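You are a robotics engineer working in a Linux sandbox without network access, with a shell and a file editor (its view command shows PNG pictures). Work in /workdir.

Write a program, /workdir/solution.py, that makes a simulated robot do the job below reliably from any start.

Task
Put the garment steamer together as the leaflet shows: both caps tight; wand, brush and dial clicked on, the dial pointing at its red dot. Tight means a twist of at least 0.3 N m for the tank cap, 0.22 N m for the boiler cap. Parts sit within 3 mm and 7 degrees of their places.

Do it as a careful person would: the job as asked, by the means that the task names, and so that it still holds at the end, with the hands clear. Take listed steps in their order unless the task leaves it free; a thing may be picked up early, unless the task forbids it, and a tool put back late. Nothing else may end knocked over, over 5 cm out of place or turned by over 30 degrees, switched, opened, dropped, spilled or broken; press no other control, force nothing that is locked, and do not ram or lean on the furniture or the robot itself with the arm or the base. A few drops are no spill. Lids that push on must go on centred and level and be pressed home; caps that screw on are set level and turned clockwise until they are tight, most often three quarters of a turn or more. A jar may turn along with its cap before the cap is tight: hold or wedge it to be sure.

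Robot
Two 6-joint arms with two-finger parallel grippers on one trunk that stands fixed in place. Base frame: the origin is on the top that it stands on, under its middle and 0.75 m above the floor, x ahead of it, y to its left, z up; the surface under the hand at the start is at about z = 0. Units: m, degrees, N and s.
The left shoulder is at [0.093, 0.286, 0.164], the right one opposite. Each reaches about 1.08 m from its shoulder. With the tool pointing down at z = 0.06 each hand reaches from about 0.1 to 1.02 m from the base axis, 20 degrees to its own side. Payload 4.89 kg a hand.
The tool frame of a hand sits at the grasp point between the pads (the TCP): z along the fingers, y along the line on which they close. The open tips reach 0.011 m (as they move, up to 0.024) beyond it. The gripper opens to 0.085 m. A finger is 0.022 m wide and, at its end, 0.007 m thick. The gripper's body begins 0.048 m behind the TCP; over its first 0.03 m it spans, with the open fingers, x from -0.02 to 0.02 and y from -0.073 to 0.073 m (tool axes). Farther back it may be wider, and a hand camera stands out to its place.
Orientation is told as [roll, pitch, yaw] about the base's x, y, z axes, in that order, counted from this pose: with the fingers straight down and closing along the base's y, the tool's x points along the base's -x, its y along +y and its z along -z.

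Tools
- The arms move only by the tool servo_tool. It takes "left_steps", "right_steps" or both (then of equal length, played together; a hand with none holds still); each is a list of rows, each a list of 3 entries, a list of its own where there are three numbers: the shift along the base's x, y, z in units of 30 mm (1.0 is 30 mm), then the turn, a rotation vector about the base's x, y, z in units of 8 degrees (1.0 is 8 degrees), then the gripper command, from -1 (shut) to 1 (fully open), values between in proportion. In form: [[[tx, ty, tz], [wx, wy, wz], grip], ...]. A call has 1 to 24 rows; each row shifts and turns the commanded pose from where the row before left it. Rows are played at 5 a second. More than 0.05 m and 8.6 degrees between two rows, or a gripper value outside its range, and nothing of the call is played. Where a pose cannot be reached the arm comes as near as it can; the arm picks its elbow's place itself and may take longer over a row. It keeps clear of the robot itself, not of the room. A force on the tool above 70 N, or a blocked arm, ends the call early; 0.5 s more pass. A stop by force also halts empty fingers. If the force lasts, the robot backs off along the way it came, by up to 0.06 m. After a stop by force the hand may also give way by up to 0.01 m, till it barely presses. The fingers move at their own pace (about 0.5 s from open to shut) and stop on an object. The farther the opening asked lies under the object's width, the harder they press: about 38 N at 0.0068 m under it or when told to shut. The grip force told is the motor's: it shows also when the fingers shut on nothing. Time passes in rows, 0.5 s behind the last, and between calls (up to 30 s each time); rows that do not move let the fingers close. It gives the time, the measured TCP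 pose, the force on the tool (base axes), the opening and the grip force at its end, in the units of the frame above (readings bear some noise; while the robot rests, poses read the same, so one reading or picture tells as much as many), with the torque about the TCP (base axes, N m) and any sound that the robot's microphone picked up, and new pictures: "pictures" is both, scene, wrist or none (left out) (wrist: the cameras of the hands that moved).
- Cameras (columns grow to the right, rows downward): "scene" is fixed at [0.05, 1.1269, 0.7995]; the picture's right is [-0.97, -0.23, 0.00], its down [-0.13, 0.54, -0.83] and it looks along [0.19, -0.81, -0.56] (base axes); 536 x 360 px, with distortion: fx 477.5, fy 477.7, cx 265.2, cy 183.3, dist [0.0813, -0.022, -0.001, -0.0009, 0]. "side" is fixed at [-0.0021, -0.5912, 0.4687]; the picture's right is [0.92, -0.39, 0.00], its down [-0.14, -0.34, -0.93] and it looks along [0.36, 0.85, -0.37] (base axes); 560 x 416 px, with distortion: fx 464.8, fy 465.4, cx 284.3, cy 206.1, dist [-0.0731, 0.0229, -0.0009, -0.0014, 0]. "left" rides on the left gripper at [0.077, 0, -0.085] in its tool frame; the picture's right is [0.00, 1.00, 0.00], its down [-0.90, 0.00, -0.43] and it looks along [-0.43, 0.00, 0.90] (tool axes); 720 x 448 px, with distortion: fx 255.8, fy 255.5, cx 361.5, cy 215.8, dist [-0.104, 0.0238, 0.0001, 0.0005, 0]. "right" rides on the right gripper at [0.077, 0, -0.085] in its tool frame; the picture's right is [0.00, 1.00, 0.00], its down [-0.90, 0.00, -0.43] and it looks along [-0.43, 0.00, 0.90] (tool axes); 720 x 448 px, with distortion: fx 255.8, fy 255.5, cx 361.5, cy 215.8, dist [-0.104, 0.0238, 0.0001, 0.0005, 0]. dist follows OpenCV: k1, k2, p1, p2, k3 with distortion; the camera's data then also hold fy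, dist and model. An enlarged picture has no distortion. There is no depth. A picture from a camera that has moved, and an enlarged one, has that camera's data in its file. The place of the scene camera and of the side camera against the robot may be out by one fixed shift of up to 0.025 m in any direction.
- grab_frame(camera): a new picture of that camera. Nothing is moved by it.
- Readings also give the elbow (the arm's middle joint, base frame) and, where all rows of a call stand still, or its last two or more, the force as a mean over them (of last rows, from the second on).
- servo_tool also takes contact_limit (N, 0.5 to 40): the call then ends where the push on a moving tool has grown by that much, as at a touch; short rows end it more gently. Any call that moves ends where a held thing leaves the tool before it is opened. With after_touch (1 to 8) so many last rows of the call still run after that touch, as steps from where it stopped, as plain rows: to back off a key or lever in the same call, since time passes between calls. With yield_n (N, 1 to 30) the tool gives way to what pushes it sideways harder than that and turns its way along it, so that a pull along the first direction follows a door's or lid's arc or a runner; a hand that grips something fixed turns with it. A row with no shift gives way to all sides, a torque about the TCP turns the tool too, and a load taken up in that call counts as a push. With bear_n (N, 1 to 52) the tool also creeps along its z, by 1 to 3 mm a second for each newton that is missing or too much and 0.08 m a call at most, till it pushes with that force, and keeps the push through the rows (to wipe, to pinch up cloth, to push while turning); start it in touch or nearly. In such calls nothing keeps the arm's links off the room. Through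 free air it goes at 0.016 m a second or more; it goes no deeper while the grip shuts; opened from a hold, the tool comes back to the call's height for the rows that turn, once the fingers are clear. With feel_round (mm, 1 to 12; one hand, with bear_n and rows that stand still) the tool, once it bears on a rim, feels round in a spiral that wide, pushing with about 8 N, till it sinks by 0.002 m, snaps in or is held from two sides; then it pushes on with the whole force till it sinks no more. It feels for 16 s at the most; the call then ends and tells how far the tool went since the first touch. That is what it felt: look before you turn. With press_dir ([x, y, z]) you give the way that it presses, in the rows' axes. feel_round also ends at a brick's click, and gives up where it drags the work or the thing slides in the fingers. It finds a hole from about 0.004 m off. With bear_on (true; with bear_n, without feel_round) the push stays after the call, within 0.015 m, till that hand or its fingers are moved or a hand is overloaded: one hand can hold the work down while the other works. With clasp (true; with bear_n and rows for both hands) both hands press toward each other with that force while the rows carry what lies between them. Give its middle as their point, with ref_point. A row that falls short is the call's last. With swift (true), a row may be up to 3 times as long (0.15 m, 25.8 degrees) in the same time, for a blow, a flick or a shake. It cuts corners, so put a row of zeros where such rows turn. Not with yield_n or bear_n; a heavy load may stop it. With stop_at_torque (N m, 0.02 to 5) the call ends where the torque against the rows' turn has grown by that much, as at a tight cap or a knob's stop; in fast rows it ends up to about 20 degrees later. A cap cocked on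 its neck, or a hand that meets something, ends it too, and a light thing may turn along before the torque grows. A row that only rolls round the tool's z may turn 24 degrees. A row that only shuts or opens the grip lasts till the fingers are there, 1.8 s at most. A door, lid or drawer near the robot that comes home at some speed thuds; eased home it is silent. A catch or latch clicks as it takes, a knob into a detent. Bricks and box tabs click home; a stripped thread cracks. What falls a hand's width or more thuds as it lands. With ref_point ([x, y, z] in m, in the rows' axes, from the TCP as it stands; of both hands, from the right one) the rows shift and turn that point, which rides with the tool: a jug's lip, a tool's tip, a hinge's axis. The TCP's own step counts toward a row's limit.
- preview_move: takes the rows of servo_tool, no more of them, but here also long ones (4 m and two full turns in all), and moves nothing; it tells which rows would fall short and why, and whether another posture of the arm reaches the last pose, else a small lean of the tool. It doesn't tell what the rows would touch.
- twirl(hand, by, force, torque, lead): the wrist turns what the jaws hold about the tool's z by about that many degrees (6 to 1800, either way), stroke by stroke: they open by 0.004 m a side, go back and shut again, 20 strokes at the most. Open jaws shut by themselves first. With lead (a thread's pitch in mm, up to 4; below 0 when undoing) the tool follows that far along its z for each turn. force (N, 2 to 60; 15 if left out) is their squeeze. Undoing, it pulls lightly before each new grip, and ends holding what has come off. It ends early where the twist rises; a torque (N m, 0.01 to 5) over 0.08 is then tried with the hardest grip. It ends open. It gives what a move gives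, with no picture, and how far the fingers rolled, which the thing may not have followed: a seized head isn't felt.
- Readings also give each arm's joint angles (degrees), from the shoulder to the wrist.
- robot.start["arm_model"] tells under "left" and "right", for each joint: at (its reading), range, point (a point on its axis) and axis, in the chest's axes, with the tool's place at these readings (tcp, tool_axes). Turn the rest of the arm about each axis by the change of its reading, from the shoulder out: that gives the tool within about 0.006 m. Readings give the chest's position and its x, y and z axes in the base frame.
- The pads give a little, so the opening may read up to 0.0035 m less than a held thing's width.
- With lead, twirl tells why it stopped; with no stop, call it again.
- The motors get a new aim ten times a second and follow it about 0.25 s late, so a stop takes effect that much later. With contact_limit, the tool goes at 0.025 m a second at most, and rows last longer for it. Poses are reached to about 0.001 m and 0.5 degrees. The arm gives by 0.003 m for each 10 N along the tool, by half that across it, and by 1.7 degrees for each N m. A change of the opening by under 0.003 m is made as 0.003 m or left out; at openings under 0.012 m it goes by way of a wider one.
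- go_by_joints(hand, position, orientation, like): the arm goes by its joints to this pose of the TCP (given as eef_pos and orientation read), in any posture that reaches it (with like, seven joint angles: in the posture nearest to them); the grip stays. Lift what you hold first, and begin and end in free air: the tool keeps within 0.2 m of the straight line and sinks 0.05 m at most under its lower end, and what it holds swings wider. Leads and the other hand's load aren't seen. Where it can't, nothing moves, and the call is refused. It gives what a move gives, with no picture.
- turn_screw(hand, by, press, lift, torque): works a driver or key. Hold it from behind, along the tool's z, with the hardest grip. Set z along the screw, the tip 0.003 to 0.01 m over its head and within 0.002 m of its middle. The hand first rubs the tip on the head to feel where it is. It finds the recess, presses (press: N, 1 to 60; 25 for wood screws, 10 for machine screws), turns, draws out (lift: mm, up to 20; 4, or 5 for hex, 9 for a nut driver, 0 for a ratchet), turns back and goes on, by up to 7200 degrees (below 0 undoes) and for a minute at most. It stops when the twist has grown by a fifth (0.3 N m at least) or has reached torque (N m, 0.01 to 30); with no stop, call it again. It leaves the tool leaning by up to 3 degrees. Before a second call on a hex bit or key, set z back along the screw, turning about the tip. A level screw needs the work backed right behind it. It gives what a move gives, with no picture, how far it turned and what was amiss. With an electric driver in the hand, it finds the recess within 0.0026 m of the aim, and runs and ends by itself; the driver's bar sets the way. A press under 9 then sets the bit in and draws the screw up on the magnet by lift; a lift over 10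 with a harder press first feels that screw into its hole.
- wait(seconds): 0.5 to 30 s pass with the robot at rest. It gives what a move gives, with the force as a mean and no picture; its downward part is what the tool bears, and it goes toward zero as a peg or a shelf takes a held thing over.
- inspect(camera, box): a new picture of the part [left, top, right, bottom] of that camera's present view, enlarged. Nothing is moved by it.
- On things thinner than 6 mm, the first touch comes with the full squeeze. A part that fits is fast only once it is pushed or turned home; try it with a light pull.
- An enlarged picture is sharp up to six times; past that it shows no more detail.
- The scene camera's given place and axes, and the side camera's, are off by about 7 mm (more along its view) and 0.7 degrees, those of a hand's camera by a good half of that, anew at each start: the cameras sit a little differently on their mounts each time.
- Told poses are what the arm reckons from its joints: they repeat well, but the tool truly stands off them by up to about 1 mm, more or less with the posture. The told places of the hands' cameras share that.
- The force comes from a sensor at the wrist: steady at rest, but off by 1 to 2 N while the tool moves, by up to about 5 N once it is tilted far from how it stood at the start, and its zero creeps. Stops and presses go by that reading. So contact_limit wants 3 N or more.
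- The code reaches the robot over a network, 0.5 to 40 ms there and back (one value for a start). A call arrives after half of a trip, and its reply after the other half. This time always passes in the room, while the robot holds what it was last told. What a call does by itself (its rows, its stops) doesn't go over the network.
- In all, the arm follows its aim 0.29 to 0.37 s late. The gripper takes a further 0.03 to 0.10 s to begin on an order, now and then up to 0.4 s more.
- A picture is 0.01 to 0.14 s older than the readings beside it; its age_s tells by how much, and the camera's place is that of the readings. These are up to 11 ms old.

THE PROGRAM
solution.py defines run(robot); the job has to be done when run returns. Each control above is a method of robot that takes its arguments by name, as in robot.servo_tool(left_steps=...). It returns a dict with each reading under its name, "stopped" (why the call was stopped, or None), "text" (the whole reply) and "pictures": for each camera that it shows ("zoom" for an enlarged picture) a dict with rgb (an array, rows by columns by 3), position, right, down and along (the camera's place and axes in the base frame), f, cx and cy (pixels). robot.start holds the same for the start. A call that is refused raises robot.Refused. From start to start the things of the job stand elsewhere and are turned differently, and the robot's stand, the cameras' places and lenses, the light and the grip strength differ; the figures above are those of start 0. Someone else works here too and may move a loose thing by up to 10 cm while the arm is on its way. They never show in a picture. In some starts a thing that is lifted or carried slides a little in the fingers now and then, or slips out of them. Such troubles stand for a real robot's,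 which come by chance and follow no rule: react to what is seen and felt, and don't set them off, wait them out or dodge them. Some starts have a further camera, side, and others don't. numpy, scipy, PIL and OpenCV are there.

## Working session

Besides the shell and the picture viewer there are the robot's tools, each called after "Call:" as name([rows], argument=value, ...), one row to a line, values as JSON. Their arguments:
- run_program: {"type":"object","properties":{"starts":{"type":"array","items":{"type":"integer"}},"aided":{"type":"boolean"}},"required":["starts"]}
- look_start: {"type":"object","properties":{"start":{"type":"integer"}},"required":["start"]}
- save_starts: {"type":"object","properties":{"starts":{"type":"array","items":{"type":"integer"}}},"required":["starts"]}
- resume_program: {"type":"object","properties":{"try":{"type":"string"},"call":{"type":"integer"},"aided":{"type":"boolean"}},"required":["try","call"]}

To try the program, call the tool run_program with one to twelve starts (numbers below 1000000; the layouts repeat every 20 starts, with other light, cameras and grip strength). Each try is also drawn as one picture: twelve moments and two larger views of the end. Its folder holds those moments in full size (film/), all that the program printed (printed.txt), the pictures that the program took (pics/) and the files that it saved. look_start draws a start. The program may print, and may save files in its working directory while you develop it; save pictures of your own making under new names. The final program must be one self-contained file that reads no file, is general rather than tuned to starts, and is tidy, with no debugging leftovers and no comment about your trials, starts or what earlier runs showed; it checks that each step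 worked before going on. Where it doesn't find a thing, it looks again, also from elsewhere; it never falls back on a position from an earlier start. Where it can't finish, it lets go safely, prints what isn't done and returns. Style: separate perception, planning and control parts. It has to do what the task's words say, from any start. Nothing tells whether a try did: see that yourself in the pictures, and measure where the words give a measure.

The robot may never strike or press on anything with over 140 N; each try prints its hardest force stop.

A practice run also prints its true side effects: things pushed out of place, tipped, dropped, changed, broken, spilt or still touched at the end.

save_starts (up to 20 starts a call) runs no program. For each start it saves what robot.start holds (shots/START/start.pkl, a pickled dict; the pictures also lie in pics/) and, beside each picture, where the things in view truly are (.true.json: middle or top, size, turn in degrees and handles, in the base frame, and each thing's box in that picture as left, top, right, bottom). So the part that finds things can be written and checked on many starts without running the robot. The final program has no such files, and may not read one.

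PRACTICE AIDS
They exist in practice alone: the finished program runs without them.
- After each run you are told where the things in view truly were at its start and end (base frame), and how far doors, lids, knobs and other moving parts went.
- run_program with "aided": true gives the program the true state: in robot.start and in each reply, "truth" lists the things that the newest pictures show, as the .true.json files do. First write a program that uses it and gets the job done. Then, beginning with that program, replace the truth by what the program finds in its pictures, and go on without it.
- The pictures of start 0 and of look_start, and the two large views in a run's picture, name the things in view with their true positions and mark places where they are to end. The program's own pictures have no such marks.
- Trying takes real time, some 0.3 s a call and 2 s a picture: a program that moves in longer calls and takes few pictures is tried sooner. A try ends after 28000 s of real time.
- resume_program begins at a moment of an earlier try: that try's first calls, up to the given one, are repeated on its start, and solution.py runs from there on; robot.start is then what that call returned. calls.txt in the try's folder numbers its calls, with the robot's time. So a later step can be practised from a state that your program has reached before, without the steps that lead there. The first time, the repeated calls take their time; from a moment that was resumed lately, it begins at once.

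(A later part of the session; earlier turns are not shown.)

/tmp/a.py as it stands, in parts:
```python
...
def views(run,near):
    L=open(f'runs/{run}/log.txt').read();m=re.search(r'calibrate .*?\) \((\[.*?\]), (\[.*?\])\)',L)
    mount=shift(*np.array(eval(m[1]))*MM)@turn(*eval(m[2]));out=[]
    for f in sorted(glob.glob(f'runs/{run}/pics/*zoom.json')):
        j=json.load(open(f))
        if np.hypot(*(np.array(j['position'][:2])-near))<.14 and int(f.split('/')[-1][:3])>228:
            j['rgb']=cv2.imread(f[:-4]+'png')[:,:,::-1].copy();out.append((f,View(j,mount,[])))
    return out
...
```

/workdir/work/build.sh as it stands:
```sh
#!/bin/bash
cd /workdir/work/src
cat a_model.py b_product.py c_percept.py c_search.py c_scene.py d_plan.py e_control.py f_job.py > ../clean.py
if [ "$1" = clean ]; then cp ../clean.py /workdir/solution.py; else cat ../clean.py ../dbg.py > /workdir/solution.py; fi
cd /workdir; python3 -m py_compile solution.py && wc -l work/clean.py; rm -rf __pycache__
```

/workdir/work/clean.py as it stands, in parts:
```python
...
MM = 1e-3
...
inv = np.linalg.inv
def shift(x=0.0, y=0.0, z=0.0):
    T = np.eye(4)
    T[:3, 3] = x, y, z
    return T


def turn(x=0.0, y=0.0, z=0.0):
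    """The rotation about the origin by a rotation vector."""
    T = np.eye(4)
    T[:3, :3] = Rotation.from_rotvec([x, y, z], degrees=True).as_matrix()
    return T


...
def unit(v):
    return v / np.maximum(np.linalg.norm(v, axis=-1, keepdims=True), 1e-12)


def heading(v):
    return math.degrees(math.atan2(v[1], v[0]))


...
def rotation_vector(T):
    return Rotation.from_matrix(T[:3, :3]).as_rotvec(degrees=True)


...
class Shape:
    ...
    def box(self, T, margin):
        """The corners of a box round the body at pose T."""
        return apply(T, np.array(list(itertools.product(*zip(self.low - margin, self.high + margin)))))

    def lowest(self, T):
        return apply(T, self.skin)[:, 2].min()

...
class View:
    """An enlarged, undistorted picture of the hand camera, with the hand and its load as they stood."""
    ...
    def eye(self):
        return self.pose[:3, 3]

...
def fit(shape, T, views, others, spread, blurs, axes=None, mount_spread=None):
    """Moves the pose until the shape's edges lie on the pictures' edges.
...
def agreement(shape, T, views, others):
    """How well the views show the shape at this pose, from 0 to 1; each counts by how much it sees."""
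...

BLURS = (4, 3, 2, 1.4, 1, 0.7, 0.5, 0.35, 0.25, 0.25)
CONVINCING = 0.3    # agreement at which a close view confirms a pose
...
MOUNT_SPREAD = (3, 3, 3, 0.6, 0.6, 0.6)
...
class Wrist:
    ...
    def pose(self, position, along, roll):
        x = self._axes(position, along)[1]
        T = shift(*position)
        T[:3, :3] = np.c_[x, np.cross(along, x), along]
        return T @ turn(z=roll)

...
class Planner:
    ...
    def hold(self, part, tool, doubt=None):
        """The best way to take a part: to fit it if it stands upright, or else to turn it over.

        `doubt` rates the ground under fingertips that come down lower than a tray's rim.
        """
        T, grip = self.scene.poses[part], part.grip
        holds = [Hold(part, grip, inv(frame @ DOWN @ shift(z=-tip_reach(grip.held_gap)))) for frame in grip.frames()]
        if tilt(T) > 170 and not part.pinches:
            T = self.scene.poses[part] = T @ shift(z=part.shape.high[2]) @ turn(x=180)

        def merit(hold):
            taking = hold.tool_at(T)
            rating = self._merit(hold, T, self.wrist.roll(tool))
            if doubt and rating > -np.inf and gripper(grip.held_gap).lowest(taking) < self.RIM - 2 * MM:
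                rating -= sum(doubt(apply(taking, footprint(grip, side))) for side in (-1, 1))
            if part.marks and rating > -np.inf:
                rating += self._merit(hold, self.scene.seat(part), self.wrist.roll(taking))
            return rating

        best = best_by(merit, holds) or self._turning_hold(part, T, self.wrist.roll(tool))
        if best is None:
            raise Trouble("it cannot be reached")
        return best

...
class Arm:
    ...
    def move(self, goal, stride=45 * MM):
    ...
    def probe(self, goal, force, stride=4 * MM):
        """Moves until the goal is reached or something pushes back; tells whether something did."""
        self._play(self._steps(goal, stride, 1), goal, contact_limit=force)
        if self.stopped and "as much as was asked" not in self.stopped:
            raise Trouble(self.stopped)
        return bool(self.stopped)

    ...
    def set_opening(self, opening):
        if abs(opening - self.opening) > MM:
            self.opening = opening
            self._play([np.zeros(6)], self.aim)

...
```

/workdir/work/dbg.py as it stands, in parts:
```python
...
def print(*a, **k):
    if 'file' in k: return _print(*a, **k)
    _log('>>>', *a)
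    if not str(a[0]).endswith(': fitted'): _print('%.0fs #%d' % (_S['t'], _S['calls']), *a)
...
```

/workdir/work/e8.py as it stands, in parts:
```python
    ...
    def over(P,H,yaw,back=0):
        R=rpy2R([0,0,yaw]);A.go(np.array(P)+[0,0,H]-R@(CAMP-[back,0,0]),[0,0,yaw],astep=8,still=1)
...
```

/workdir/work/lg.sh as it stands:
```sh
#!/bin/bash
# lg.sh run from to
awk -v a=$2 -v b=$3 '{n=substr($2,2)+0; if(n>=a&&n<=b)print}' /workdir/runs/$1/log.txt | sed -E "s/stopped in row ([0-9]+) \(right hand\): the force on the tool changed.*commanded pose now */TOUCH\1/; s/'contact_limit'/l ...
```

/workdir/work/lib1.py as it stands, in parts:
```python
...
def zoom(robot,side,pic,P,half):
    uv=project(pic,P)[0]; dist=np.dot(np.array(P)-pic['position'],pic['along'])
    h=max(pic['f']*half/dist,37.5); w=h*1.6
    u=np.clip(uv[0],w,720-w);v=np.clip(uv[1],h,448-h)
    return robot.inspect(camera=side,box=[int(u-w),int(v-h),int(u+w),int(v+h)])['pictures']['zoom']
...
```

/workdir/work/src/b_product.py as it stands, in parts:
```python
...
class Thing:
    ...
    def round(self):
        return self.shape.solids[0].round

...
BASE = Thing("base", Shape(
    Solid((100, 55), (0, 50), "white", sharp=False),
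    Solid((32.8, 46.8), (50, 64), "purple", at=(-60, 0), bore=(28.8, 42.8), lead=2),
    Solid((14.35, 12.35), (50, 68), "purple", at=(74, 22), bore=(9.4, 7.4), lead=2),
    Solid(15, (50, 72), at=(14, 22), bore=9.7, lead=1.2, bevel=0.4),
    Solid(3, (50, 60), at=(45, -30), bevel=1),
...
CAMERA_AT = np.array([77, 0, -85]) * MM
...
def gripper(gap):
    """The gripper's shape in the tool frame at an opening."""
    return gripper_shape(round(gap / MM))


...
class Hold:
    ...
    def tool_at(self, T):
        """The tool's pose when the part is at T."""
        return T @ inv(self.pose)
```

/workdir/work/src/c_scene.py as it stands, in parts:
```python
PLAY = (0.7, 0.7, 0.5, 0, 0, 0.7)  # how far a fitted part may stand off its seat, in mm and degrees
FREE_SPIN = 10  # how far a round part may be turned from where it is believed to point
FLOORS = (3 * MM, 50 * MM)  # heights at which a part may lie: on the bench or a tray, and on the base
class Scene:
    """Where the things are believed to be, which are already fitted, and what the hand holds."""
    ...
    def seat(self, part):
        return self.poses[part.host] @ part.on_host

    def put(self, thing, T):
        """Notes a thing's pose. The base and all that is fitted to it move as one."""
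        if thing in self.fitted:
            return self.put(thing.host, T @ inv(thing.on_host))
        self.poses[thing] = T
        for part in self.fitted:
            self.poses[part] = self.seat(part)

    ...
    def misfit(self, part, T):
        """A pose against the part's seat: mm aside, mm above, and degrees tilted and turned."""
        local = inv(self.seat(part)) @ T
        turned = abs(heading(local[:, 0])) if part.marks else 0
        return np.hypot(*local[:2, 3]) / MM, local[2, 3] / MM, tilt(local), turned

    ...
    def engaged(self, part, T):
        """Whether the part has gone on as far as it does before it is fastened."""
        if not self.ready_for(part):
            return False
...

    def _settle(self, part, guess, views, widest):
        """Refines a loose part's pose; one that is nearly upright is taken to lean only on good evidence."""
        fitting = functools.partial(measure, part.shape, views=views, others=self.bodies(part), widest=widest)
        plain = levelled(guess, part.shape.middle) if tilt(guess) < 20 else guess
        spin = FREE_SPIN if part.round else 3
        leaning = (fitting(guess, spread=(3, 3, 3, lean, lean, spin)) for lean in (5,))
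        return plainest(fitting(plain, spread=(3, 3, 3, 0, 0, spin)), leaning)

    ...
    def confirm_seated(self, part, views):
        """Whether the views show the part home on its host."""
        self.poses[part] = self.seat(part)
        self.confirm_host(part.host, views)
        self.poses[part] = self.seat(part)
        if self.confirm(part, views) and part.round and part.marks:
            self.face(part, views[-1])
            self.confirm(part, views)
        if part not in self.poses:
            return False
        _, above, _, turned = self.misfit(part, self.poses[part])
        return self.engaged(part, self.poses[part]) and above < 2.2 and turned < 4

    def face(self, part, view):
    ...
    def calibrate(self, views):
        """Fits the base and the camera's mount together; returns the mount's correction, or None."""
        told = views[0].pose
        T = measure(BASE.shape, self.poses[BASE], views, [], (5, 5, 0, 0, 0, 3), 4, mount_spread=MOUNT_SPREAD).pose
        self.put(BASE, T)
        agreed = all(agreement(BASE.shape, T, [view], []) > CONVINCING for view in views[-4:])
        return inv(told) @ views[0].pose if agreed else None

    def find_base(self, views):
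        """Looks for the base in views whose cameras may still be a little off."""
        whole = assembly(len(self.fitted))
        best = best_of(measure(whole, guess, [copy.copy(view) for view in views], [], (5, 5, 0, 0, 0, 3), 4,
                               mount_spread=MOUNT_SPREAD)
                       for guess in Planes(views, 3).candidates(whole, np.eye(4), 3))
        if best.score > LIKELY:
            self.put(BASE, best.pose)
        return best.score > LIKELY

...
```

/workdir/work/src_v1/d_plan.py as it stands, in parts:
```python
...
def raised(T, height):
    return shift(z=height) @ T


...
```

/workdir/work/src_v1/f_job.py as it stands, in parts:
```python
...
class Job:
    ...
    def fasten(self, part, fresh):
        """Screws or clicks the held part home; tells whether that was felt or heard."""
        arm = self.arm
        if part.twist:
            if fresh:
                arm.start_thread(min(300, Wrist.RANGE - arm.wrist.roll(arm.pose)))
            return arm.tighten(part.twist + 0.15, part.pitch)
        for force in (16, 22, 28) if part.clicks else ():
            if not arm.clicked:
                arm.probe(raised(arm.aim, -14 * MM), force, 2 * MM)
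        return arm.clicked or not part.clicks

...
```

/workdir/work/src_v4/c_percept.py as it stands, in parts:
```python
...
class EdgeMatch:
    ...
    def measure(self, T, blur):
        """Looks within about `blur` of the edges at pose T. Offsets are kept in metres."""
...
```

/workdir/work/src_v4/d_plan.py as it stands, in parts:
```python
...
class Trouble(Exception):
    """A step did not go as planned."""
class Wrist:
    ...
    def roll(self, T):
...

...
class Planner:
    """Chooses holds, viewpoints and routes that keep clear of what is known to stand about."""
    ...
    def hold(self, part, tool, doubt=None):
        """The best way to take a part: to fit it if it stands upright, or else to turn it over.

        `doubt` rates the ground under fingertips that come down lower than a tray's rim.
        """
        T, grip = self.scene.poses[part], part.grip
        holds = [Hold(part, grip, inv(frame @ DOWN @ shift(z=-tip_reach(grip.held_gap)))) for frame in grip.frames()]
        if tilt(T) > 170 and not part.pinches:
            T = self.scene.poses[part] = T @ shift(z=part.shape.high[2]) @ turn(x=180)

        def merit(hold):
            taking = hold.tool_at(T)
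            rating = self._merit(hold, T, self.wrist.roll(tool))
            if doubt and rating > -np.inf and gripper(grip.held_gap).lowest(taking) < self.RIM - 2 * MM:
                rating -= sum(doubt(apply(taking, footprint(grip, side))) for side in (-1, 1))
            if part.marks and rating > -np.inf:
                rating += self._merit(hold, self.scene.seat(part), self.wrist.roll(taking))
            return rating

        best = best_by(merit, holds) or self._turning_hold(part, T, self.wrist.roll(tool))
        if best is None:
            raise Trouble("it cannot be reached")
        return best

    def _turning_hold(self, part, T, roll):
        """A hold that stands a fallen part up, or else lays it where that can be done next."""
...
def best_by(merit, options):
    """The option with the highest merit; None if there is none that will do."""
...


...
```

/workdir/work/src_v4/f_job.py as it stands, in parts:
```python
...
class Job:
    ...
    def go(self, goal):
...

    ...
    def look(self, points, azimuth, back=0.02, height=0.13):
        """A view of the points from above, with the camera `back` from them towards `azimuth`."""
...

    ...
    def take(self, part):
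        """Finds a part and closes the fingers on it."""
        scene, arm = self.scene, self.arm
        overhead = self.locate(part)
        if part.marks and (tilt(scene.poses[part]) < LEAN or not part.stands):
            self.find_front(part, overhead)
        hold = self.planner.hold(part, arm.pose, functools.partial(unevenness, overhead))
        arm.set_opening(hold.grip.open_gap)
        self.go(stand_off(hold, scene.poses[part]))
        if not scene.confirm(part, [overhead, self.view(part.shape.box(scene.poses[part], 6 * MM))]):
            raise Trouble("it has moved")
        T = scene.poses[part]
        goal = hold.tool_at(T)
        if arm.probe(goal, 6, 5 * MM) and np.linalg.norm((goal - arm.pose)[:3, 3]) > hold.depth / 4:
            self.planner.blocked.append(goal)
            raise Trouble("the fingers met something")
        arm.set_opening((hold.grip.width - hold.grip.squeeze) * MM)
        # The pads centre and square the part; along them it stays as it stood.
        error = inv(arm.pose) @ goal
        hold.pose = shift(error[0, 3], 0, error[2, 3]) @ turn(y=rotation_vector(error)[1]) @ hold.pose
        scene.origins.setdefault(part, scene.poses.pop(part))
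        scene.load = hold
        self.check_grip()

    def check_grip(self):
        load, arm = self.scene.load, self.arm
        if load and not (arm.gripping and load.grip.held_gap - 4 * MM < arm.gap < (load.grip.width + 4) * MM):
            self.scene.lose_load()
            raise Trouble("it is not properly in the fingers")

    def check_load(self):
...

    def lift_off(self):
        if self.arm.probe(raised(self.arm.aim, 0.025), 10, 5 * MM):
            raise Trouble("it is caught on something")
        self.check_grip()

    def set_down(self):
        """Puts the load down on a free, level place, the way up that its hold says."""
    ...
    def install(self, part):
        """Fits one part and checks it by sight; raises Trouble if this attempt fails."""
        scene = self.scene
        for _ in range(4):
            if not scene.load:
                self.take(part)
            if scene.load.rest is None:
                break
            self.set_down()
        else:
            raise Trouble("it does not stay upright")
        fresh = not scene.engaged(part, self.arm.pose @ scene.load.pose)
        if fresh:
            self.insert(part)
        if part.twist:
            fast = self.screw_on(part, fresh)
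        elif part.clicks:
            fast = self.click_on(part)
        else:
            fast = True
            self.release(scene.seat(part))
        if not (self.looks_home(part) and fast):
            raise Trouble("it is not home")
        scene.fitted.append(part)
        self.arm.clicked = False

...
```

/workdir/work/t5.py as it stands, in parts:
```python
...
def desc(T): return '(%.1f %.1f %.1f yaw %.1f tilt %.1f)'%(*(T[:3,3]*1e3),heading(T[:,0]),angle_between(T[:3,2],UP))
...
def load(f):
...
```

```bash
cd /workdir; work/lg.sh 026_start72 60 66 190; echo; work/lg.sh 026_start82 34 41 190; echo;  work/lg.sh 026_start75 18 28 190; grep -E "calibrate|find_base" runs/026_start75/log.txt; grep -m1 "host base" runs/026_start75/log.txt
```

```text
 101.7 #60 . servo 1 [223.5,-111.7,29.3] [-0.1,0.2,44.8] F [-0.2,0.4,3.8] Tz 0.01 gap 26.0 4.6 
 103.5 #61 . servo 6 {lim: 10} [223.5,-112.0,53.7] [-0.2,0.2,44.9] F [0.0,-0.3,-0.3] Tz 0.0 gap 26.0 3.9 
 105.3 #62 . servo 4 [223.6,-111.9,131.8] [-0.2,0.2,44.9] F [0.0,-0.1,-0.2] Tz -0.02 gap 26.0 3.9 
 107.6 #63 . servo 10 [322.0,102.9,132.0] [0.1,0.2,53.5] F [0.1,-0.6,-0.3] Tz -0.03 gap 26.0 3.7 stopped in row 9 (right hand): the held thing left the tool; the commanded pose is now the me
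 107.6 #63 >>> seal ring: stopped in row 9 (right hand): the held thing left the tool; the commanded pose is now the measured one
 110.1 #64 . servo 9 {lim: 10} [322.0,103.0,171.4] [0.2,0.1,53.5] F [0.1,-0.5,-0.8] Tz -0.02 gap 26.0 4.6 
 112.2 #65 . servo 6 {lim: 10} [321.8,102.6,196.9] [0.2,0.1,53.5] F [0.3,0.5,-0.6] Tz -0.01 gap 26.0 3.9 
 114.7 #66 . servo 9 [223.0,-112.0,196.2] [0.2,0.1,44.9] F [0.4,0.6,0.1] Tz 0.0 gap 26.0 3.7 

 63.5 #34 confirm limescale trap True (245.3 326.7 3.7 yaw 0.0 tilt 0.0) [0.91,0.73] o3 TRUE [0.245,0.328,0.032] yaw -90.0 tilt 0 z [0.004,0.059] 
 65.3 #35 . servo 5 {lim: 6} [244.8,326.4,73.8] [0.0,0.0,-149.9] F [0.2,0.3,0.4] Tz 0.01 gap 24.9 0.0 
 66.3 #36 . servo 1 [244.8,326.4,73.9] [0.1,0.0,-149.9] F [0.2,0.1,0.7] Tz 0.01 gap 14.0 19.7 
 67.9 #37 . servo 6 {lim: 10} [244.9,326.2,98.3] [0.0,0.1,-149.9] F [0.0,0.0,-0.2] Tz -0.01 gap 5.9 0.1 stopped in row 6 (right hand): the held thing left the tool; the commanded pose is now
 67.9 #37 >>> limescale trap: stopped in row 6 (right hand): the held thing left the tool; the commanded pose is now the measured one
 70.3 #38 . servo 9 {lim: 10} [244.9,326.0,138.1] [0.0,0.1,-149.9] F [0.1,0.1,0.2] Tz -0.01 gap 5.9 0.1 
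 71.8 #39 . servo 4 [244.9,326.1,280.1] [0.0,0.1,-149.9] F [0.2,0.2,-0.5] Tz -0.01 gap 5.9 0.1 
 77.3 #40 . servo 24 [294.0,267.8,280.0] [-0.1,-0.1,20.1] F [0.0,0.1,0.4] Tz 0.0 gap 5.9 0.1 
 78.5 #41 . servo 3 [299.2,261.0,279.3] [-0.1,-0.1,-0.1] F [0.5,0.1,0.1] Tz 0.0 gap 5.9 0.0 

 22.7 #18 find_base True (265.0 85.6 0.0 yaw -166.6 tilt 0.0)
 28.4 #19 . servo 9 [288.8,44.8,280.0] [-0.3,0.0,-59.8] F [0.1,0.0,-0.2] Tz 0.01 gap 85.1 0.2 
 29.9 #20 . servo 4 [289.1,45.3,164.7] [-0.3,0.1,-59.7] F [-0.6,-0.1,0.4] Tz 0.02 gap 85.1 0.0 
 33.1 #22 . servo 12 [306.5,109.1,165.4] [-0.1,0.0,30.0] F [-0.6,-0.3,-0.1] Tz 0.0 gap 85.1 0.1 
 36.2 #24 . servo 12 [241.1,126.2,164.7] [-0.3,0.0,119.9] F [0.2,-0.2,-0.2] Tz 0.0 gap 85.1 0.1 
 39.2 #26 . servo 11 [220.6,69.1,164.3] [0.0,-0.1,-159.8] F [0.7,0.0,0.0] Tz 0.01 gap 85.1 0.0 
 39.2 #27 calibrate (271.6 82.1 0.0 yaw -166.6 tilt 0.0) None
 39.2 #27 >>> base: the base did not stay in its place
 42.7 #28 . servo 9 {lim: 10} [220.6,69.5,204.4] [0.0,-0.1,-159.8] F [-0.2,-0.1,0.2] Tz 0.01 gap 85.1 0.0 
  22.7 #18 find_base True (265.0 85.6 0.0 yaw -166.6 tilt 0.0)
  39.2 #27 calibrate (271.6 82.1 0.0 yaw -166.6 tilt 0.0) None
  58.3 #42 find_base True (265.7 86.0 0.0 yaw -166.5 tilt 0.0)
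  74.5 #51 calibrate (272.8 81.3 0.0 yaw -166.5 tilt 0.0) ([-4.8, 5.7, 4.4], [0.01, -0.15, 0.19])
 110.4 #65 host base True (272.9 81.0 -0.1 yaw -166.5 tilt 0.0) [0.82] o5 TRUE [0.273, 0.082, 0.036] yaw -167.0 tilt 0 z [0.0, 0.072]
```

```bash
cd /workdir; cat > work/t14.py <<'EOF'
exec(open('/workdir/work/t12.py').read().split("\nif __name__")[0])
def pics(run,n,mount=np.eye(4)):
    out=[]
    for f in sorted(glob.glob(run+'/pics/*zoom.png'))[:n]:
        p=json.load(open(f[:-3]+'json'));p['rgb']=np.array(Image.open(f).convert('RGB'));v=View(p,np.eye(4),[])
        cam=shift(*CAMERA_AT);cam[:3,:3]=np.c_[[0,1,0],[-.904,0,-.428],[-.428,0,.904]]
        v.hand=[(gripper(0.085),v.pose@inv(cam))];v.pose=v.pose@mount;out.append(v)
    return out
if __name__=='__main__':
  for run,err in [('runs/026_start75',(0,0,0,0,0,0)),('runs/026_start75',(3,-3,-3,.3,.5,0)),('runs/026_start81',(8,0,5,0,.7,.5)),('runs/026_start83',(-7,7,-7,.7,0,-.5))]:
    V=pics(run,10,shift(*np.array(err[:3])*MM)@turn(*err[3:]));S=Scene();t=time.time()
    ok=S.find_base(V[:6]);print(run,ok,desc(S.poses[BASE]) if ok else '',round(time.time()-t,1))
    if not ok: continue
    m=np.eye(4)
    for k in range(3):
        told=V[0].pose;t=time.time();r=S.calibrate(V);m=m@inv(told)@V[0].pose
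        print('  ',r is not None,desc(S.poses[BASE]),(m[:3,3]*1e3).round(1),rotation_vector(m).round(2),[round(float(agreement(BASE.shape,S.poses[BASE],[v],[])),2) for v in V[-4:]],round(time.time()-t,1))
EOF
work/build.sh; python3 work/t14.py;  grep -h " calibrate" runs/026*/log.txt | cut -c40-
```

```text
1617 work/clean.py
runs/026_start75 True (265.0 85.6 0.0 yaw -166.6 tilt 0.0) 2.6
   False (271.6 82.1 0.0 yaw -166.6 tilt 0.0) [-3.3  5.6  4.5] [ 0.23 -0.26  0.16] [0.37, 0.65, 0.39, 0.24] 0.9
   True (272.8 81.4 0.0 yaw -166.6 tilt 0.0) [-4.9  5.6  4.5] [ 0.01 -0.15  0.22] [0.66, 0.68, 0.66, 0.63] 0.9
   True (272.8 81.4 0.0 yaw -166.6 tilt 0.0) [-4.9  5.6  4.5] [ 0.01 -0.15  0.22] [0.66, 0.68, 0.66, 0.63] 0.9
runs/026_start75 True (260.5 89.5 0.0 yaw -166.6 tilt 0.0) 2.5
   False (263.8 90.5 0.0 yaw -166.6 tilt 0.0) [1.7 1.2 4. ] [-0.14 -0.71  0.18] [0.19, 0.24, 0.15, 0.07] 0.9
   False (265.8 88.1 0.0 yaw -166.6 tilt 0.0) [0.1 3.6 5.1] [-0.03 -0.8   0.13] [0.2, 0.25, 0.17, 0.05] 0.9
   False (271.1 82.6 0.0 yaw -166.5 tilt 0.0) [-5.6  8.7  7.3] [ 0.02 -0.8   0.14] [0.35, 0.62, 0.29, 0.22] 0.8
runs/026_start81 True (319.1 112.4 0.0 yaw 71.4 tilt 0.0) 2.6
   True (322.6 104.0 0.0 yaw 71.3 tilt 0.0) [-7.  4.  1.] [-0.09 -0.54 -0.57] [0.52, 0.5, 0.48, 0.59] 1.0
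   True (322.6 104.0 0.0 yaw 71.3 tilt 0.0) [-7.  4.  1.] [-0.09 -0.54 -0.57] [0.52, 0.5, 0.48, 0.59] 1.0
   True (322.6 104.0 0.0 yaw 71.3 tilt 0.0) [-7.  4.  1.] [-0.09 -0.54 -0.57] [0.52, 0.5, 0.48, 0.59] 1.0
runs/026_start83 True (207.5 97.1 0.0 yaw 23.4 tilt 0.0) 2.1
   False (203.4 107.3 0.0 yaw 23.4 tilt 0.0) [10.2 -4.5  2.7] [-0.26  0.16  0.59] [0.69, 0.45, 0.26, 0.42] 0.8
   True (203.7 108.5 0.0 yaw 23.5 tilt 0.0) [11.1 -6.8  1.5] [-0.76  0.19  0.63] [0.76, 0.76, 0.69, 0.7] 0.8
   True (203.7 108.5 0.0 yaw 23.5 tilt 0.0) [11.1 -6.8  1.5] [-0.77  0.19  0.63] [0.76, 0.76, 0.69, 0.7] 0.8
w -101.2 tilt 0.0) ([0.9, -0.8, -0.5], [-0.19, 0.52, -0.05])
w 172.6 tilt 0.0) ([-2.1, -3.2, 5.2], [-0.1, 0.18, -0.09])
w 73.6 tilt 0.0) ([0.3, -1.7, 0.2], [-0.18, 0.54, 0.42])
w -166.6 tilt 0.0) None
w -166.5 tilt 0.0) ([-4.8, 5.7, 4.4], [0.01, -0.15, 0.19])
aw -76.1 tilt 0.0) ([1.6, -1.3, 4.9], [0.15, -0.29, -0.04])
w 173.1 tilt 0.0) ([-1.1, -2.3, 0.0], [0.07, -0.02, -0.32])
aw 153.8 tilt 0.0) ([-2.2, -1.5, -2.6], [0.26, 0.46, 0.18])
w 158.9 tilt 0.0) ([0.4, -0.2, 1.6], [-0.24, -0.4, 0.11])
aw 71.3 tilt 0.0) ([1.0, 3.9, 6.1], [-0.09, 0.16, -0.07])
aw -108.3 tilt 0.0) ([0.7, 3.8, 4.0], [-0.28, -0.0, 0.29])
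aw 23.5 tilt 0.0) ([4.0, 0.1, -5.6], [-0.06, 0.19, 0.13])
aw -63.8 tilt 0.0) ([0.3, -3.3, 6.8], [-0.62, -0.18, -0.2])
```

```bash
cd /workdir; cat > work/t15.py <<'EOF'
exec(open('/workdir/work/t14.py').read().split("\nif __name__")[0])
rng=np.random.default_rng(0)
for st in (75,81,83,72,84,79):
  run='runs/026_start%d'%st
  m=[l for l in open(run+'/log.txt') if ' calibrate ' in l][-1];a,b=eval(m[m.index('(['):]);true=shift(*np.array(a)*MM)@turn(*b)
  for trial in range(2):
    e=np.r_[unit(rng.normal(size=3))*(11,14)[trial],rng.normal(size=3)*.5]
    res=[]
    for blurs in [BLURS,(7,5.5)+BLURS]:
        V=pics(run,10,true@shift(*e[:3]*MM)@turn(*e[3:]));S=Scene()
        if not res: ok=S.find_base(V[:6]);T0=S.poses.get(BASE)
        if not ok: res=['nobase'];break
        T=T0;r=[]
        for k in range(5):
            T=fit(BASE.shape,T,V,[],(5,5,0,0,0,3),blurs,mount_spread=MOUNT_SPREAD)
            r.append(round(float(min(agreement(BASE.shape,T,[v],[]) for v in V[-4:])),2))
            if r[-1]>.45:break
        res.append(r)
    print(st,e.round(1),res)
EOF
python3 work/t15.py
```

```text
75 [ 2.1 -2.2 10.6  0.1 -0.3  0.2] [[0.63], [0.63]]
75 [10.4  7.5 -5.6 -0.6 -0.3  0. ] [[0.16, 0.63], [0.63]]
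81 [-9.7 -0.9 -5.2 -0.4 -0.3 -0.2] [[0.48], [0.48]]
81 [ 5.1 12.9 -1.6  0.7 -0.3  0.2] [[0.22, 0.48], [0.48]]
83 [ 8.5  0.9 -7.  -0.5 -0.2  0.1] [[0.69], [0.69]]
83 [-13.5  -2.8  -2.1   0.3   0.1   0.2] [[0.06, 0.29, 0.69], [0.69]]
72 [-7.  -1.4  8.4  0.7 -0.6  0.8] [[0.68], [0.68]]
72 [11.9  6.9  2.3 -0.2  0.7  1. ] [[0.07, 0.09, 0.68], [0.26, 0.68]]
84 [ 8.8  6.4  1.7 -0.6 -0.   0.3] [[0.1, 0.58], [0.58]]
84 [-12.8   3.9   4.3   0.3  -0.6  -0.3] [[0.05, 0.58], [0.58]]
79 [-2.2 -6.   8.9 -0.2  0.2 -0.1] [[0.62], [0.62]]
79 [10.3  8.6  4.1 -1.1  0.   0.3] [[0.09, 0.62], [0.62]]
```

```bash
cd /workdir; python3 - <<'EOF'
def sub(f,*pairs):
    p='/workdir/work/src/'+f;s=open(p).read()
    for a,b in pairs:
        assert s.count(a)==1,(f,a,s.count(a))
        s=s.replace(a,b)
    open(p,'w').write(s)
open('/workdir/work/sub.py','w').write('''def sub(f,*pairs):
    p='/workdir/work/src/'+f;s=open(p).read()
    for a,b in pairs:
        assert s.count(a)==1,(f,a,s.count(a))
        s=s.replace(a,b)
    open(p,'w').write(s)
''')
sub('c_percept.py',("BLURS = (4, 3,","BLURS = (7, 5.5, 4, 3,"))
sub('c_scene.py',("""        T = measure(BASE.shape, self.poses[BASE], views, [], (5, 5, 0, 0, 0, 3), 4, mount_spread=MOUNT_SPREAD).pose
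        self.put(BASE, T)
        agreed = all(agreement(BASE.shape, T, [view], []) > CONVINCING for view in views[-4:])
""","""        for _ in range(2):
            self.put(BASE, fit(BASE.shape, self.poses[BASE], views, [], BASE_SPREAD, BLURS, mount_spread=MOUNT_SPREAD))
        agreed = all(agreement(BASE.shape, self.poses[BASE], [view], []) > CONVINCING for view in views[-4:])
"""),
("""[copy.copy(view) for view in views], [], (5, 5, 0, 0, 0, 3), 4,""","""[copy.copy(view) for view in views], [], BASE_SPREAD, 4,"""),
("FREE_SPIN = 10 ","BASE_SPREAD = (5, 5, 0, 0, 0, 3)  # how far the base may stand from where it was first found\nFREE_SPIN = 10 "),
("""    def _settle(""","""    def aligned(self, part, T):
        \"\"\"Whether the part is engaged and points the right way.\"\"\"
        return self.engaged(part, T) and self.misfit(part, T)[3] < 5

    def _settle("""),
("""        if part not in self.poses:
            return False
        _, above, _, turned = self.misfit(part, self.poses[part])
        return self.engaged(part, self.poses[part]) and above < 2.2 and turned < 4
""","""        T = self.poses.get(part)
        return T is not None and self.aligned(part, T) and self.misfit(part, T)[1] < 2.2
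"""))
sub('d_plan.py',("""        \"\"\"The best way to take a part: to fit it if it stands upright, or else to turn it over.
""","""        \"\"\"The best way to take a part, to fit it if it stands upright or else to turn it over; or None.
"""),("""        best = best_by(merit, holds) or self._turning_hold(part, T, self.wrist.roll(tool))
        if best is None:
            raise Trouble("it cannot be reached")
        return best
""","""        return best_by(merit, holds) or self._turning_hold(part, T, self.wrist.roll(tool))
"""))
sub('f_job.py',("""            T = self.scene.poses[part]
            azimuth = heading(self.planner.hold(part, self.arm.pose).tool_at(T)[:, 0])
            view = self.look(part.shape.box(T, 10 * MM), azimuth)
""","""            hold, T = self.planner.hold(part, self.arm.pose), self.scene.poses[part]
            view = self.look(part.shape.box(T, 10 * MM), heading((hold.tool_at(T) if hold else self.arm.pose)[:, 0]))
"""),
("""        arm.set_opening(hold.grip.open_gap)
        self.go(stand_off""","""        if hold is None:
            raise Trouble("it cannot be reached")
        arm.set_opening(hold.grip.open_gap)
        self.go(stand_off"""),
("""        arm.set_opening((hold.grip.width - hold.grip.squeeze) * MM)
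""","""        # The tips reach further as they close; if that may be onto a tray's rim, the arm gets time to give.
        stages = 5 if gripper(hold.grip.held_gap).lowest(goal) < Planner.RIM - MM else 1
        for opening in np.linspace(arm.opening, (hold.grip.width - hold.grip.squeeze) * MM, stages + 1)[1:]:
            arm.set_opening(opening)
"""),
("""    def lift_off(self):
        if self.arm.probe(raised(self.arm.aim, 0.025), 10, 5 * MM):
""","""    def lift_off(self):
        \"\"\"Lifts the load clear; one that is clicked on askew is pulled off.\"\"\"
        load = self.scene.load
        clicked_on = load.part.clicks and self.scene.engaged(load.part, self.arm.pose @ load.pose)
        if self.arm.probe(raised(self.arm.aim, 0.025), 30 if clicked_on else 10, 5 * MM):
"""),
("""        load, arm = self.scene.load, self.arm
        turned = heading((inv(self.scene.seat(part)) @ arm.pose @ load.pose)[:, 0])
        if part.round and abs(turned) > 2:
            arm.move(arm.aim @ turn(z=turned), 2 * MM)
        if not arm.clicked:""","""        arm = self.arm
        if not arm.clicked:"""),
("fresh = not scene.engaged(part,","fresh = not scene.aligned(part,"))
EOF
work/build.sh; cat work/exp_head.py; cat work/e9.py | head -40
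```

```text
1617 work/clean.py

def setup(robot):
    import pickle
    class R:
        start=dict(pickle.load(open('/workdir/shots/18/start.pkl','rb')),**{k:v for k,v in robot.start.items() if k not in('arm_model','pictures')});Refused=robot.Refused
        def __getattr__(s,n):
            def f(**k):
                r=getattr(robot,n)(**k);R.last=r;return r
            return f
    arm=Arm(R(),'right');arm.opening=arm.gap
    def say(t):
        r=R.last;print(t,(arm.pose[:3,3]*1e3).round(1),r['right_orientation'],round(arm.gap*1e3,1),r['right_gripper_force'],'F',r['right_ft_force'],'T',r['right_wrist_torque'],(r['stopped'] or '')[:70],[l for l in arm.text.split('\n') if l.startswith('heard')])
    def pic(): robot.inspect(camera='right',box=[260,170,460,330])
    return arm,say,pic

def run(robot):
    arm,say,pic=setup(robot)
    arm.opening=25*MM
    for i in range(9):
        arm.lift(-2*MM); say('down%d'%i)
        if i%2: pic()Traceback (most recent call last):
  File "<stdin>", line 14, in <module>
  File "<stdin>", line 4, in sub
AssertionError: ('c_percept.py', 'BLURS = (4, 3,', 0)
```

```bash
cd /workdir; cat > work/sub.py <<'EOF'
import glob
def sub(*pairs):
    F={p:open(p).read() for p in glob.glob('/workdir/work/src/*.py')}
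    for a,b in pairs:
        hits=[p for p in F for _ in range(F[p].count(a))]
        assert len(hits)==1,(a,hits)
        F[hits[0]]=F[hits[0]].replace(a,b)
    for p,s in F.items(): open(p,'w').write(s)
EOF
cd work; python3 - <<'EOF'
from sub import sub
sub(("BLURS = (4, 3,","BLURS = (7, 5.5, 4, 3,"),
("""        T = measure(BASE.shape, self.poses[BASE], views, [], (5, 5, 0, 0, 0, 3), 4, mount_spread=MOUNT_SPREAD).pose
        self.put(BASE, T)
        agreed = all(agreement(BASE.shape, T, [view], []) > CONVINCING for view in views[-4:])
""","""        for _ in range(2):
            self.put(BASE, fit(BASE.shape, self.poses[BASE], views, [], BASE_SPREAD, BLURS, mount_spread=MOUNT_SPREAD))
        agreed = all(agreement(BASE.shape, self.poses[BASE], [view], []) > CONVINCING for view in views[-4:])
"""),
("""[copy.copy(view) for view in views], [], (5, 5, 0, 0, 0, 3), 4,""","""[copy.copy(view) for view in views], [], BASE_SPREAD, 4,"""),
("FREE_SPIN = 10 ","BASE_SPREAD = (5, 5, 0, 0, 0, 3)  # how far the base may stand from where it was first found\nFREE_SPIN = 10 "),
("""    def _settle(""","""    def aligned(self, part, T):
        \"\"\"Whether the part is engaged and points the right way.\"\"\"
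        return self.engaged(part, T) and self.misfit(part, T)[3] < 5

    def _settle("""),
("""        if part not in self.poses:
            return False
        _, above, _, turned = self.misfit(part, self.poses[part])
        return self.engaged(part, self.poses[part]) and above < 2.2 and turned < 4
""","""        T = self.poses.get(part)
        return T is not None and self.aligned(part, T) and self.misfit(part, T)[1] < 2.2
"""),
("""        \"\"\"The best way to take a part: to fit it if it stands upright, or else to turn it over.
""","""        \"\"\"The best way to take a part, to fit it if it stands upright or else to turn it over; or None.
"""),("""        best = best_by(merit, holds) or self._turning_hold(part, T, self.wrist.roll(tool))
        if best is None:
            raise Trouble("it cannot be reached")
        return best
""","""        return best_by(merit, holds) or self._turning_hold(part, T, self.wrist.roll(tool))
"""),
("""            T = self.scene.poses[part]
            azimuth = heading(self.planner.hold(part, self.arm.pose).tool_at(T)[:, 0])
            view = self.look(part.shape.box(T, 10 * MM), azimuth)
""","""            hold, T = self.planner.hold(part, self.arm.pose), self.scene.poses[part]
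            view = self.look(part.shape.box(T, 10 * MM), heading((hold.tool_at(T) if hold else self.arm.pose)[:, 0]))
"""),
("""        arm.set_opening(hold.grip.open_gap)
        self.go(stand_off""","""        if hold is None:
            raise Trouble("it cannot be reached")
        arm.set_opening(hold.grip.open_gap)
        self.go(stand_off"""),
("""        arm.set_opening((hold.grip.width - hold.grip.squeeze) * MM)
""","""        # The tips reach further as they close; if that may be onto a tray's rim, the arm gets time to give.
        stages = 5 if gripper(hold.grip.held_gap).lowest(goal) < Planner.RIM - MM else 1
        for opening in np.linspace(arm.opening, (hold.grip.width - hold.grip.squeeze) * MM, stages + 1)[1:]:
            arm.set_opening(opening)
"""),
("""    def lift_off(self):
        if self.arm.probe(raised(self.arm.aim, 0.025), 10, 5 * MM):
""","""    def lift_off(self):
        \"\"\"Lifts the load clear; one that is clicked on askew is pulled off.\"\"\"
        load = self.scene.load
        clicked_on = load.part.clicks and self.scene.engaged(load.part, self.arm.pose @ load.pose)
        if self.arm.probe(raised(self.arm.aim, 0.025), 30 if clicked_on else 10, 5 * MM):
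"""),
("""        load, arm = self.scene.load, self.arm
        turned = heading((inv(self.scene.seat(part)) @ arm.pose @ load.pose)[:, 0])
        if part.round and abs(turned) > 2:
            arm.move(arm.aim @ turn(z=turned), 2 * MM)
        if not arm.clicked:""","""        arm = self.arm
        if not arm.clicked:"""),
("fresh = not scene.engaged(part,","fresh = not scene.aligned(part,"))
EOF
./build.sh; cat t10.py
```

```text
1621 work/clean.py
import sys
sel=sys.argv[1:];sys.argv=sys.argv[:1]
exec(open('/workdir/work/t5.py').read().split("if __name__")[0])
import pickle
start=pickle.load(open('/workdir/shots/18/start.pkl','rb'))
W=Wrist(start,'right')
ORIG={TRAP:(245,328),RING:(219,-68),BOILER_CAP:(287,-51),DIAL:(211,282),TANK:(415,300),FILTER:(330,326),TANK_CAP:(285,280),WAND:(427,-70),BRUSH:(364,-69)}
def scene_for(part):
    S=Scene();S.poses[BASE]=shift(.32,.087)@turn(z=159)
    for p in STEPS:
        T=shift(ORIG[p][0]*MM,ORIG[p][1]*MM,4*MM)@turn(z=-90)
        if STEPS.index(p)<=STEPS.index(part): S.origins[p]=T
        if STEPS.index(p)<STEPS.index(part): S.fitted.append(p);S.poses[p]=S.seat(p)
        else: S.poses[p]=T
    return S
for part in STEPS:
    if not part.pinches or (sel and part.name not in sel): continue
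    for k,rest in enumerate(part.rests):
        if k==0 or (part.round and k>2): continue
        out=[];t=time.time()
        for pos in ((.3,.21),(.47,-.0)):
          for yaw in range(0,360,90):
            S=scene_for(part);P=Planner(S,W)
            S.poses[part]=shift(*pos)@turn(z=yaw+20)@shift(*-apply(rest,part.shape.middle)[:2])@rest
            seq=''
            for i in range(5):
                try: h=P.hold(part,shift(.3,0,.2)@DOWN)
                except Trouble: seq+='X';break
                if h.rest is None: seq+='f' if h.grip is part.grip else 'F';break
                L=P.landing(h,S.poses[part]);seq+='u' if tilt(L)<1 else 's';S.poses[part]=L
            out.append(seq)
        print(part.name,k,'up',rest[2,:3].round(2),out,'%.0fs'%(time.time()-t),flush=True)
```

```bash
cd /workdir; ls runs | grep -E "start(18|38|58|78)"; ls runs/018_start38 | head -30; cat shots/18/pics/000_right.true.json 2>/dev/null | python3 -c "
import json,sys
for t in json.load(sys.stdin):
    print(t) if ('ring' in t['name'] or 'tray' in t['name']) else None" | cut -c1-400; for i in 5 6 7 8; do echo "--- e$i"; cat work/e$i.py | head -30; done
```

```text
014_start38
018_start38
019_start38
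020_start38
calls.txt
film
film.png
log.txt
o002_limescale_trap.jpg
o003_limescale_trap.jpg
o004_held_limescale_trap.jpg
o005_base.jpg
o006_held_limescale_trap.jpg
o007_base.jpg
o008_limescale_trap.jpg
o009_seal_ring.jpg
o010_seal_ring.jpg
o012_seal_ring.jpg
o013_seal_ring.jpg
o015_seal_ring.jpg
o016_seal_ring.jpg
o017_held_seal_ring.jpg
pics
printed.txt
solution.py
survey001.pkl
survey011.pkl
survey014.pkl
--- e5
def look(A,*names):
    r=A.raw(pictures='wrist');truth(r,*names)
def push(A,name,forces):
    for f in forces:
        r=A.raw((0,0,-0.03),n=10,contact_limit=f,pictures='wrist');A.show('push %g'%f);print(extra(r));truth(r,name,'base');A.p=A.meas()
def run(robot):
    A=Arm(robot,'right');A.raw(g=G(0.055));A.go([A.p[0],A.p[1],0.16])
    pick(robot,A,'dial',(0.21085,0.2817),0.007,-19.2,0.030,0.01,hz=0.16)
    P=bp(45,-30,60)
    A.go([P[0],P[1],0.16],[0,0,-80.2]);A.go([P[0],P[1],0.066+0.003+tip(0.03)],still=2);A.show('hover');look(A,'dial');snap(robot,A,'dial_hover')
    push(A,'dial',(4,12,25))
    A.raw(g=G(0.042));A.go([P[0],P[1],0.2],pictures='wrist');truth(A.last,'dial')
    pick(robot,A,'tank',(0.4149,0.2995),0.054,0,0.056,0.01,hz=0.2)
    P=bp(-60,0,60)
    A.go([P[0],P[1],0.2],[0,0,BYAW+90-180]);A.go([P[0],P[1],0.07+0.05+tip(0.056)],still=2);A.show('hover');look(A,'tank');snap(robot,A,'tank_hover')
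    push(A,'tank',(4,10))
    A.raw(g=G(0.07));A.go([P[0],P[1],0.25],pictures='wrist');truth(A.last,'tank')
    pick(robot,A,'filt',(0.3299,0.32585),0.0635,30,0.014,0.007,hz=0.24)
    A.go([P[0],P[1],0.24]);A.go([P[0],P[1],0.132+0.0595+tip(0.014)+0.006],still=2);A.show('hover');snap(robot,A,'filt_hover')
    r=A.raw((0,0,-0.07),n=14,contact_limit=4,pictures='wrist');A.show('in');print(extra(r));A.p=A.meas();truth(r,'filter')
    A.raw(g=G(0.03));A.go([P[0],P[1],0.24],pictures='wrist');truth(A.last,'filter')
    pick(robot,A,'tcap',(0.285,0.2798),0.015,90,0.046,0.01,hz=0.22)
    A.go([P[0],P[1],0.22],[0,0,200]);A.go([P[0],P[1],0.152+0.011+tip(0.046)],still=2);A.show('hover');look(A,'tank cap')
    r=A.raw((0,0,-0.04),n=10,contact_limit=5,pictures='wrist');A.show('in');print(extra(r));truth(r,'tank');A.p=A.meas()
    r=A.raw(w=(0,0,-120),n=8,bear_n=6,stop_at_torque=0.15,pictures='wrist');A.show('turn');print(extra(r));truth(r,'tank')
    for i in range(2):
        r=A.last=robot.twirl(hand='right',by=1200,force=25,torque=0.4,lead=2);A.show('twirl');print(extra(r));A.g=G(0.056);look(A,'tank','base')
        break
--- e6
def look(A,*names):
    r=A.raw(pictures='wrist');truth(r,*names)
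def push(A,name,forces):
    for f in forces:
        r=A.raw((0,0,-0.03),n=10,contact_limit=f,pictures='wrist');A.show('push %g'%f);print(extra(r));truth(r,name,'base');A.p=A.meas()
        if 'heard' in r['text']:break
def run(robot):
    A=Arm(robot,'right');A.g=G(0.068);A.go([A.p[0],A.p[1],0.23])
    pick(robot,A,'wand',(0.427,-0.0701),0.114,89.2,0.032,0.01,hz=0.25)
    P=bp(74,22,60)
    A.go([P[0],P[1],0.3],[0,0,89]);A.go([P[0],P[1],0.3],[0,0,-21.0]);A.go([P[0],P[1],0.074+0.110+tip(0.032)],still=2);A.show('hover');look(A,'wand');snap(robot,A,'wand_hover',(200,160,520,360))
    push(A,'wand',(4,8,12,16,20,25))
    A.raw(g=G(0.05));A.go([P[0],P[1],0.26],pictures='wrist');truth(A.last,'wand')
    A.go([0.3629,-0.0696,0.26],[0,0,89.3],G(0.07));A.go([0.3629,-0.0696,0.06]);A.go([0.3629,-0.0696,0.008+tip(0.04)],step=0.005,still=1);snap(robot,A,'brush_down',(200,160,520,360))
    for gap in(0.05,0.046,0.042,0.03):
        A.raw(g=G(gap));A.raw();A.show('brush grip');look(A,'brush')
    snap(robot,A,'brush_grip',(200,160,520,360))
    A.go([0.3629,-0.0696,0.06],step=0.006);A.go([0.3629,-0.0696,0.26]);look(A,'brush')
    A.go([P[0],P[1],0.26],[0,0,-21.0]);A.go([P[0],P[1],0.193+0.004+tip(0.04)],still=2);A.show('hover');look(A,'brush');snap(robot,A,'brush_hover',(200,160,520,360))
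    if A.last['right_finger_gap']<0.042:
        push(A,'brush',(4,8,12,16,20,25))
        A.raw(g=G(0.07));A.go([P[0],P[1],0.3],pictures='wrist');truth(A.last,'brush')
--- e7
def look(A,*names):
    r=A.raw(pictures='wrist');truth(r,*names)
def push(A,name,forces):
    for f in forces:
        r=A.raw((0,0,-0.03),n=10,contact_limit=f,pictures='wrist');A.show('push %g'%f);print(extra(r));truth(r,name,'base');A.p=A.meas()
        if 'heard' in r['text']:break
def run(robot):
    A=Arm(robot,'right');A.g=G(0.022)
    for z in(0.168,0.19,0.215):
        A.go([0.427,-0.0701,z],step=0.01,pictures='wrist');A.show('lift');truth(A.last,'wand')
        if A.last['right_gripper_force']<5:
            A.last=robot.wait(seconds=2);look(A,'wand');return
    P=bp(74,22,60)
    A.go([0.3,-0.03,0.215],[0,0,30],step=0.02);A.show('carry');A.go([P[0],P[1],0.215],[0,0,-21.0],step=0.02);A.go([P[0],P[1],0.074+0.110+tip(0.032)],still=2);A.show('hover');look(A,'wand');snap(robot,A,'wand_hover',(200,160,520,360))
    if A.last['right_gripper_force']<5:return
    push(A,'wand',(4,8,12,16,20,25))
    A.raw(g=G(0.05));A.go([P[0],P[1],0.26],pictures='wrist');truth(A.last,'wand')
    A.go([0.3584,-0.0696,0.26],[0,0,89.3],G(0.064));A.go([0.3584,-0.0696,0.06]);A.go([0.3584,-0.0696,0.006+tip(0.048)],step=0.005,still=1)
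    A.raw(g=G(0.038));A.raw();A.show('brush grip');look(A,'brush')
    A.go([0.3584,-0.0696,0.06],step=0.006);A.go([0.3584,-0.0696,0.23],step=0.025);look(A,'brush')
    P=bp(74,22-4.5,60)
    A.go([P[0],P[1],0.23],[0,0,-21.0],step=0.025);A.go([P[0],P[1],0.193+0.002+tip(0.048)],still=2);A.show('hover');look(A,'brush');snap(robot,A,'brush_hover',(200,160,520,360))
    if A.last['right_gripper_force']<5:return
    push(A,'brush',(4,8,12,16,20,25))
    A.raw(g=G(0.07));A.go([P[0],P[1],0.3],pictures='wrist');truth(A.last,'brush')
--- e8
import time
def run(robot):
    A=Arm(robot,'right'); L=Arm(robot,'left')
    T={t['name']:t for t in robot.start['truth']}
    rec=[]
    def shot(tag,box):
        r=robot.inspect(camera='right',box=[int(b) for b in box]);z=r['pictures']['zoom']
        for t in r.get('truth',[]):T[t['name']]=t
        rec.append(dict(tag=tag,pic=z,tcp=A.last['right_eef_pos'],rpy=A.last['right_orientation'],gap=A.last['right_finger_gap'],truth=dict(T)))
    def cam():
        R=rpy2R(A.last['right_orientation']);return dict(position=A.meas()+R@CAMP,right=R@[0,1,0],down=R@[-0.902,0,-0.431],along=R@[-0.431,0,0.902],f=255.8,cx=361.5,cy=215.8)
    def aim(tag,P,half):
        c=cam();uv=project(c,P)[0];d=np.dot(np.array(P)-c['position'],c['along']);h=min(max(255.8*half/d,37.5),140);w=h*1.6
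        u=np.clip(uv[0],w,720-w);v=np.clip(uv[1],h,448-h);shot(tag,(u-w,v-h,u+w,v+h))
    def over(P,H,yaw,back=0):
        R=rpy2R([0,0,yaw]);A.go(np.array(P)+[0,0,H]-R@(CAMP-[back,0,0]),[0,0,yaw],astep=8,still=1)
    A.go([0.33,0.0,0.3],[0,0,0]); park(L)
    for y in(0.26,0.08,-0.1):
        A.go([0.31,y,0.27],still=1);shot('survey',(136,0,584,280))
    if robot.start['right_eef_pos'][0]<0: return
    b=T['steamer base'];c=np.array([*b['centre'][:2],0.05])
    for yaw in(-60,30,120,200):
        over(c,0.19,yaw,0.03);shot('base',(136,0,584,280))
    for n,yaw in(('limescale trap',60),('filter cartridge',20),('tank cap',90),('steam dial',-20),('water tank',0),('steam wand',90),('fabric brush',90),('boiler cap',90),('seal ring',0)):
        t=T[n];P=np.array([*t['centre'][:2],t['foot_top_z'][1]]);half=np.hypot(*t['size'][:2])/2+0.012
        H=0.14 if n not in('fabric brush','boiler cap') else 0.24-P[2]
        if A.p[2]<0.2 and n in('water tank','steam wand'):A.go([*A.p[:2],0.2])
        over(P,H,yaw);aim('over '+n,P,half)
        A.go([P[0],P[1],P[2]+0.05],still=1);aim('hover '+n,P-[0,0,t['size'][2]/3],half+0.005)
        if n in('water tank','steam wand'):Traceback (most recent call last):
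  File "<string>", line 4, in <module>
    print(t) if ('ring' in t['name'] or 'tray' in t['name']) else None
                           ~^^^^^^^^
TypeError: string indices must be integers, not 'str'
```

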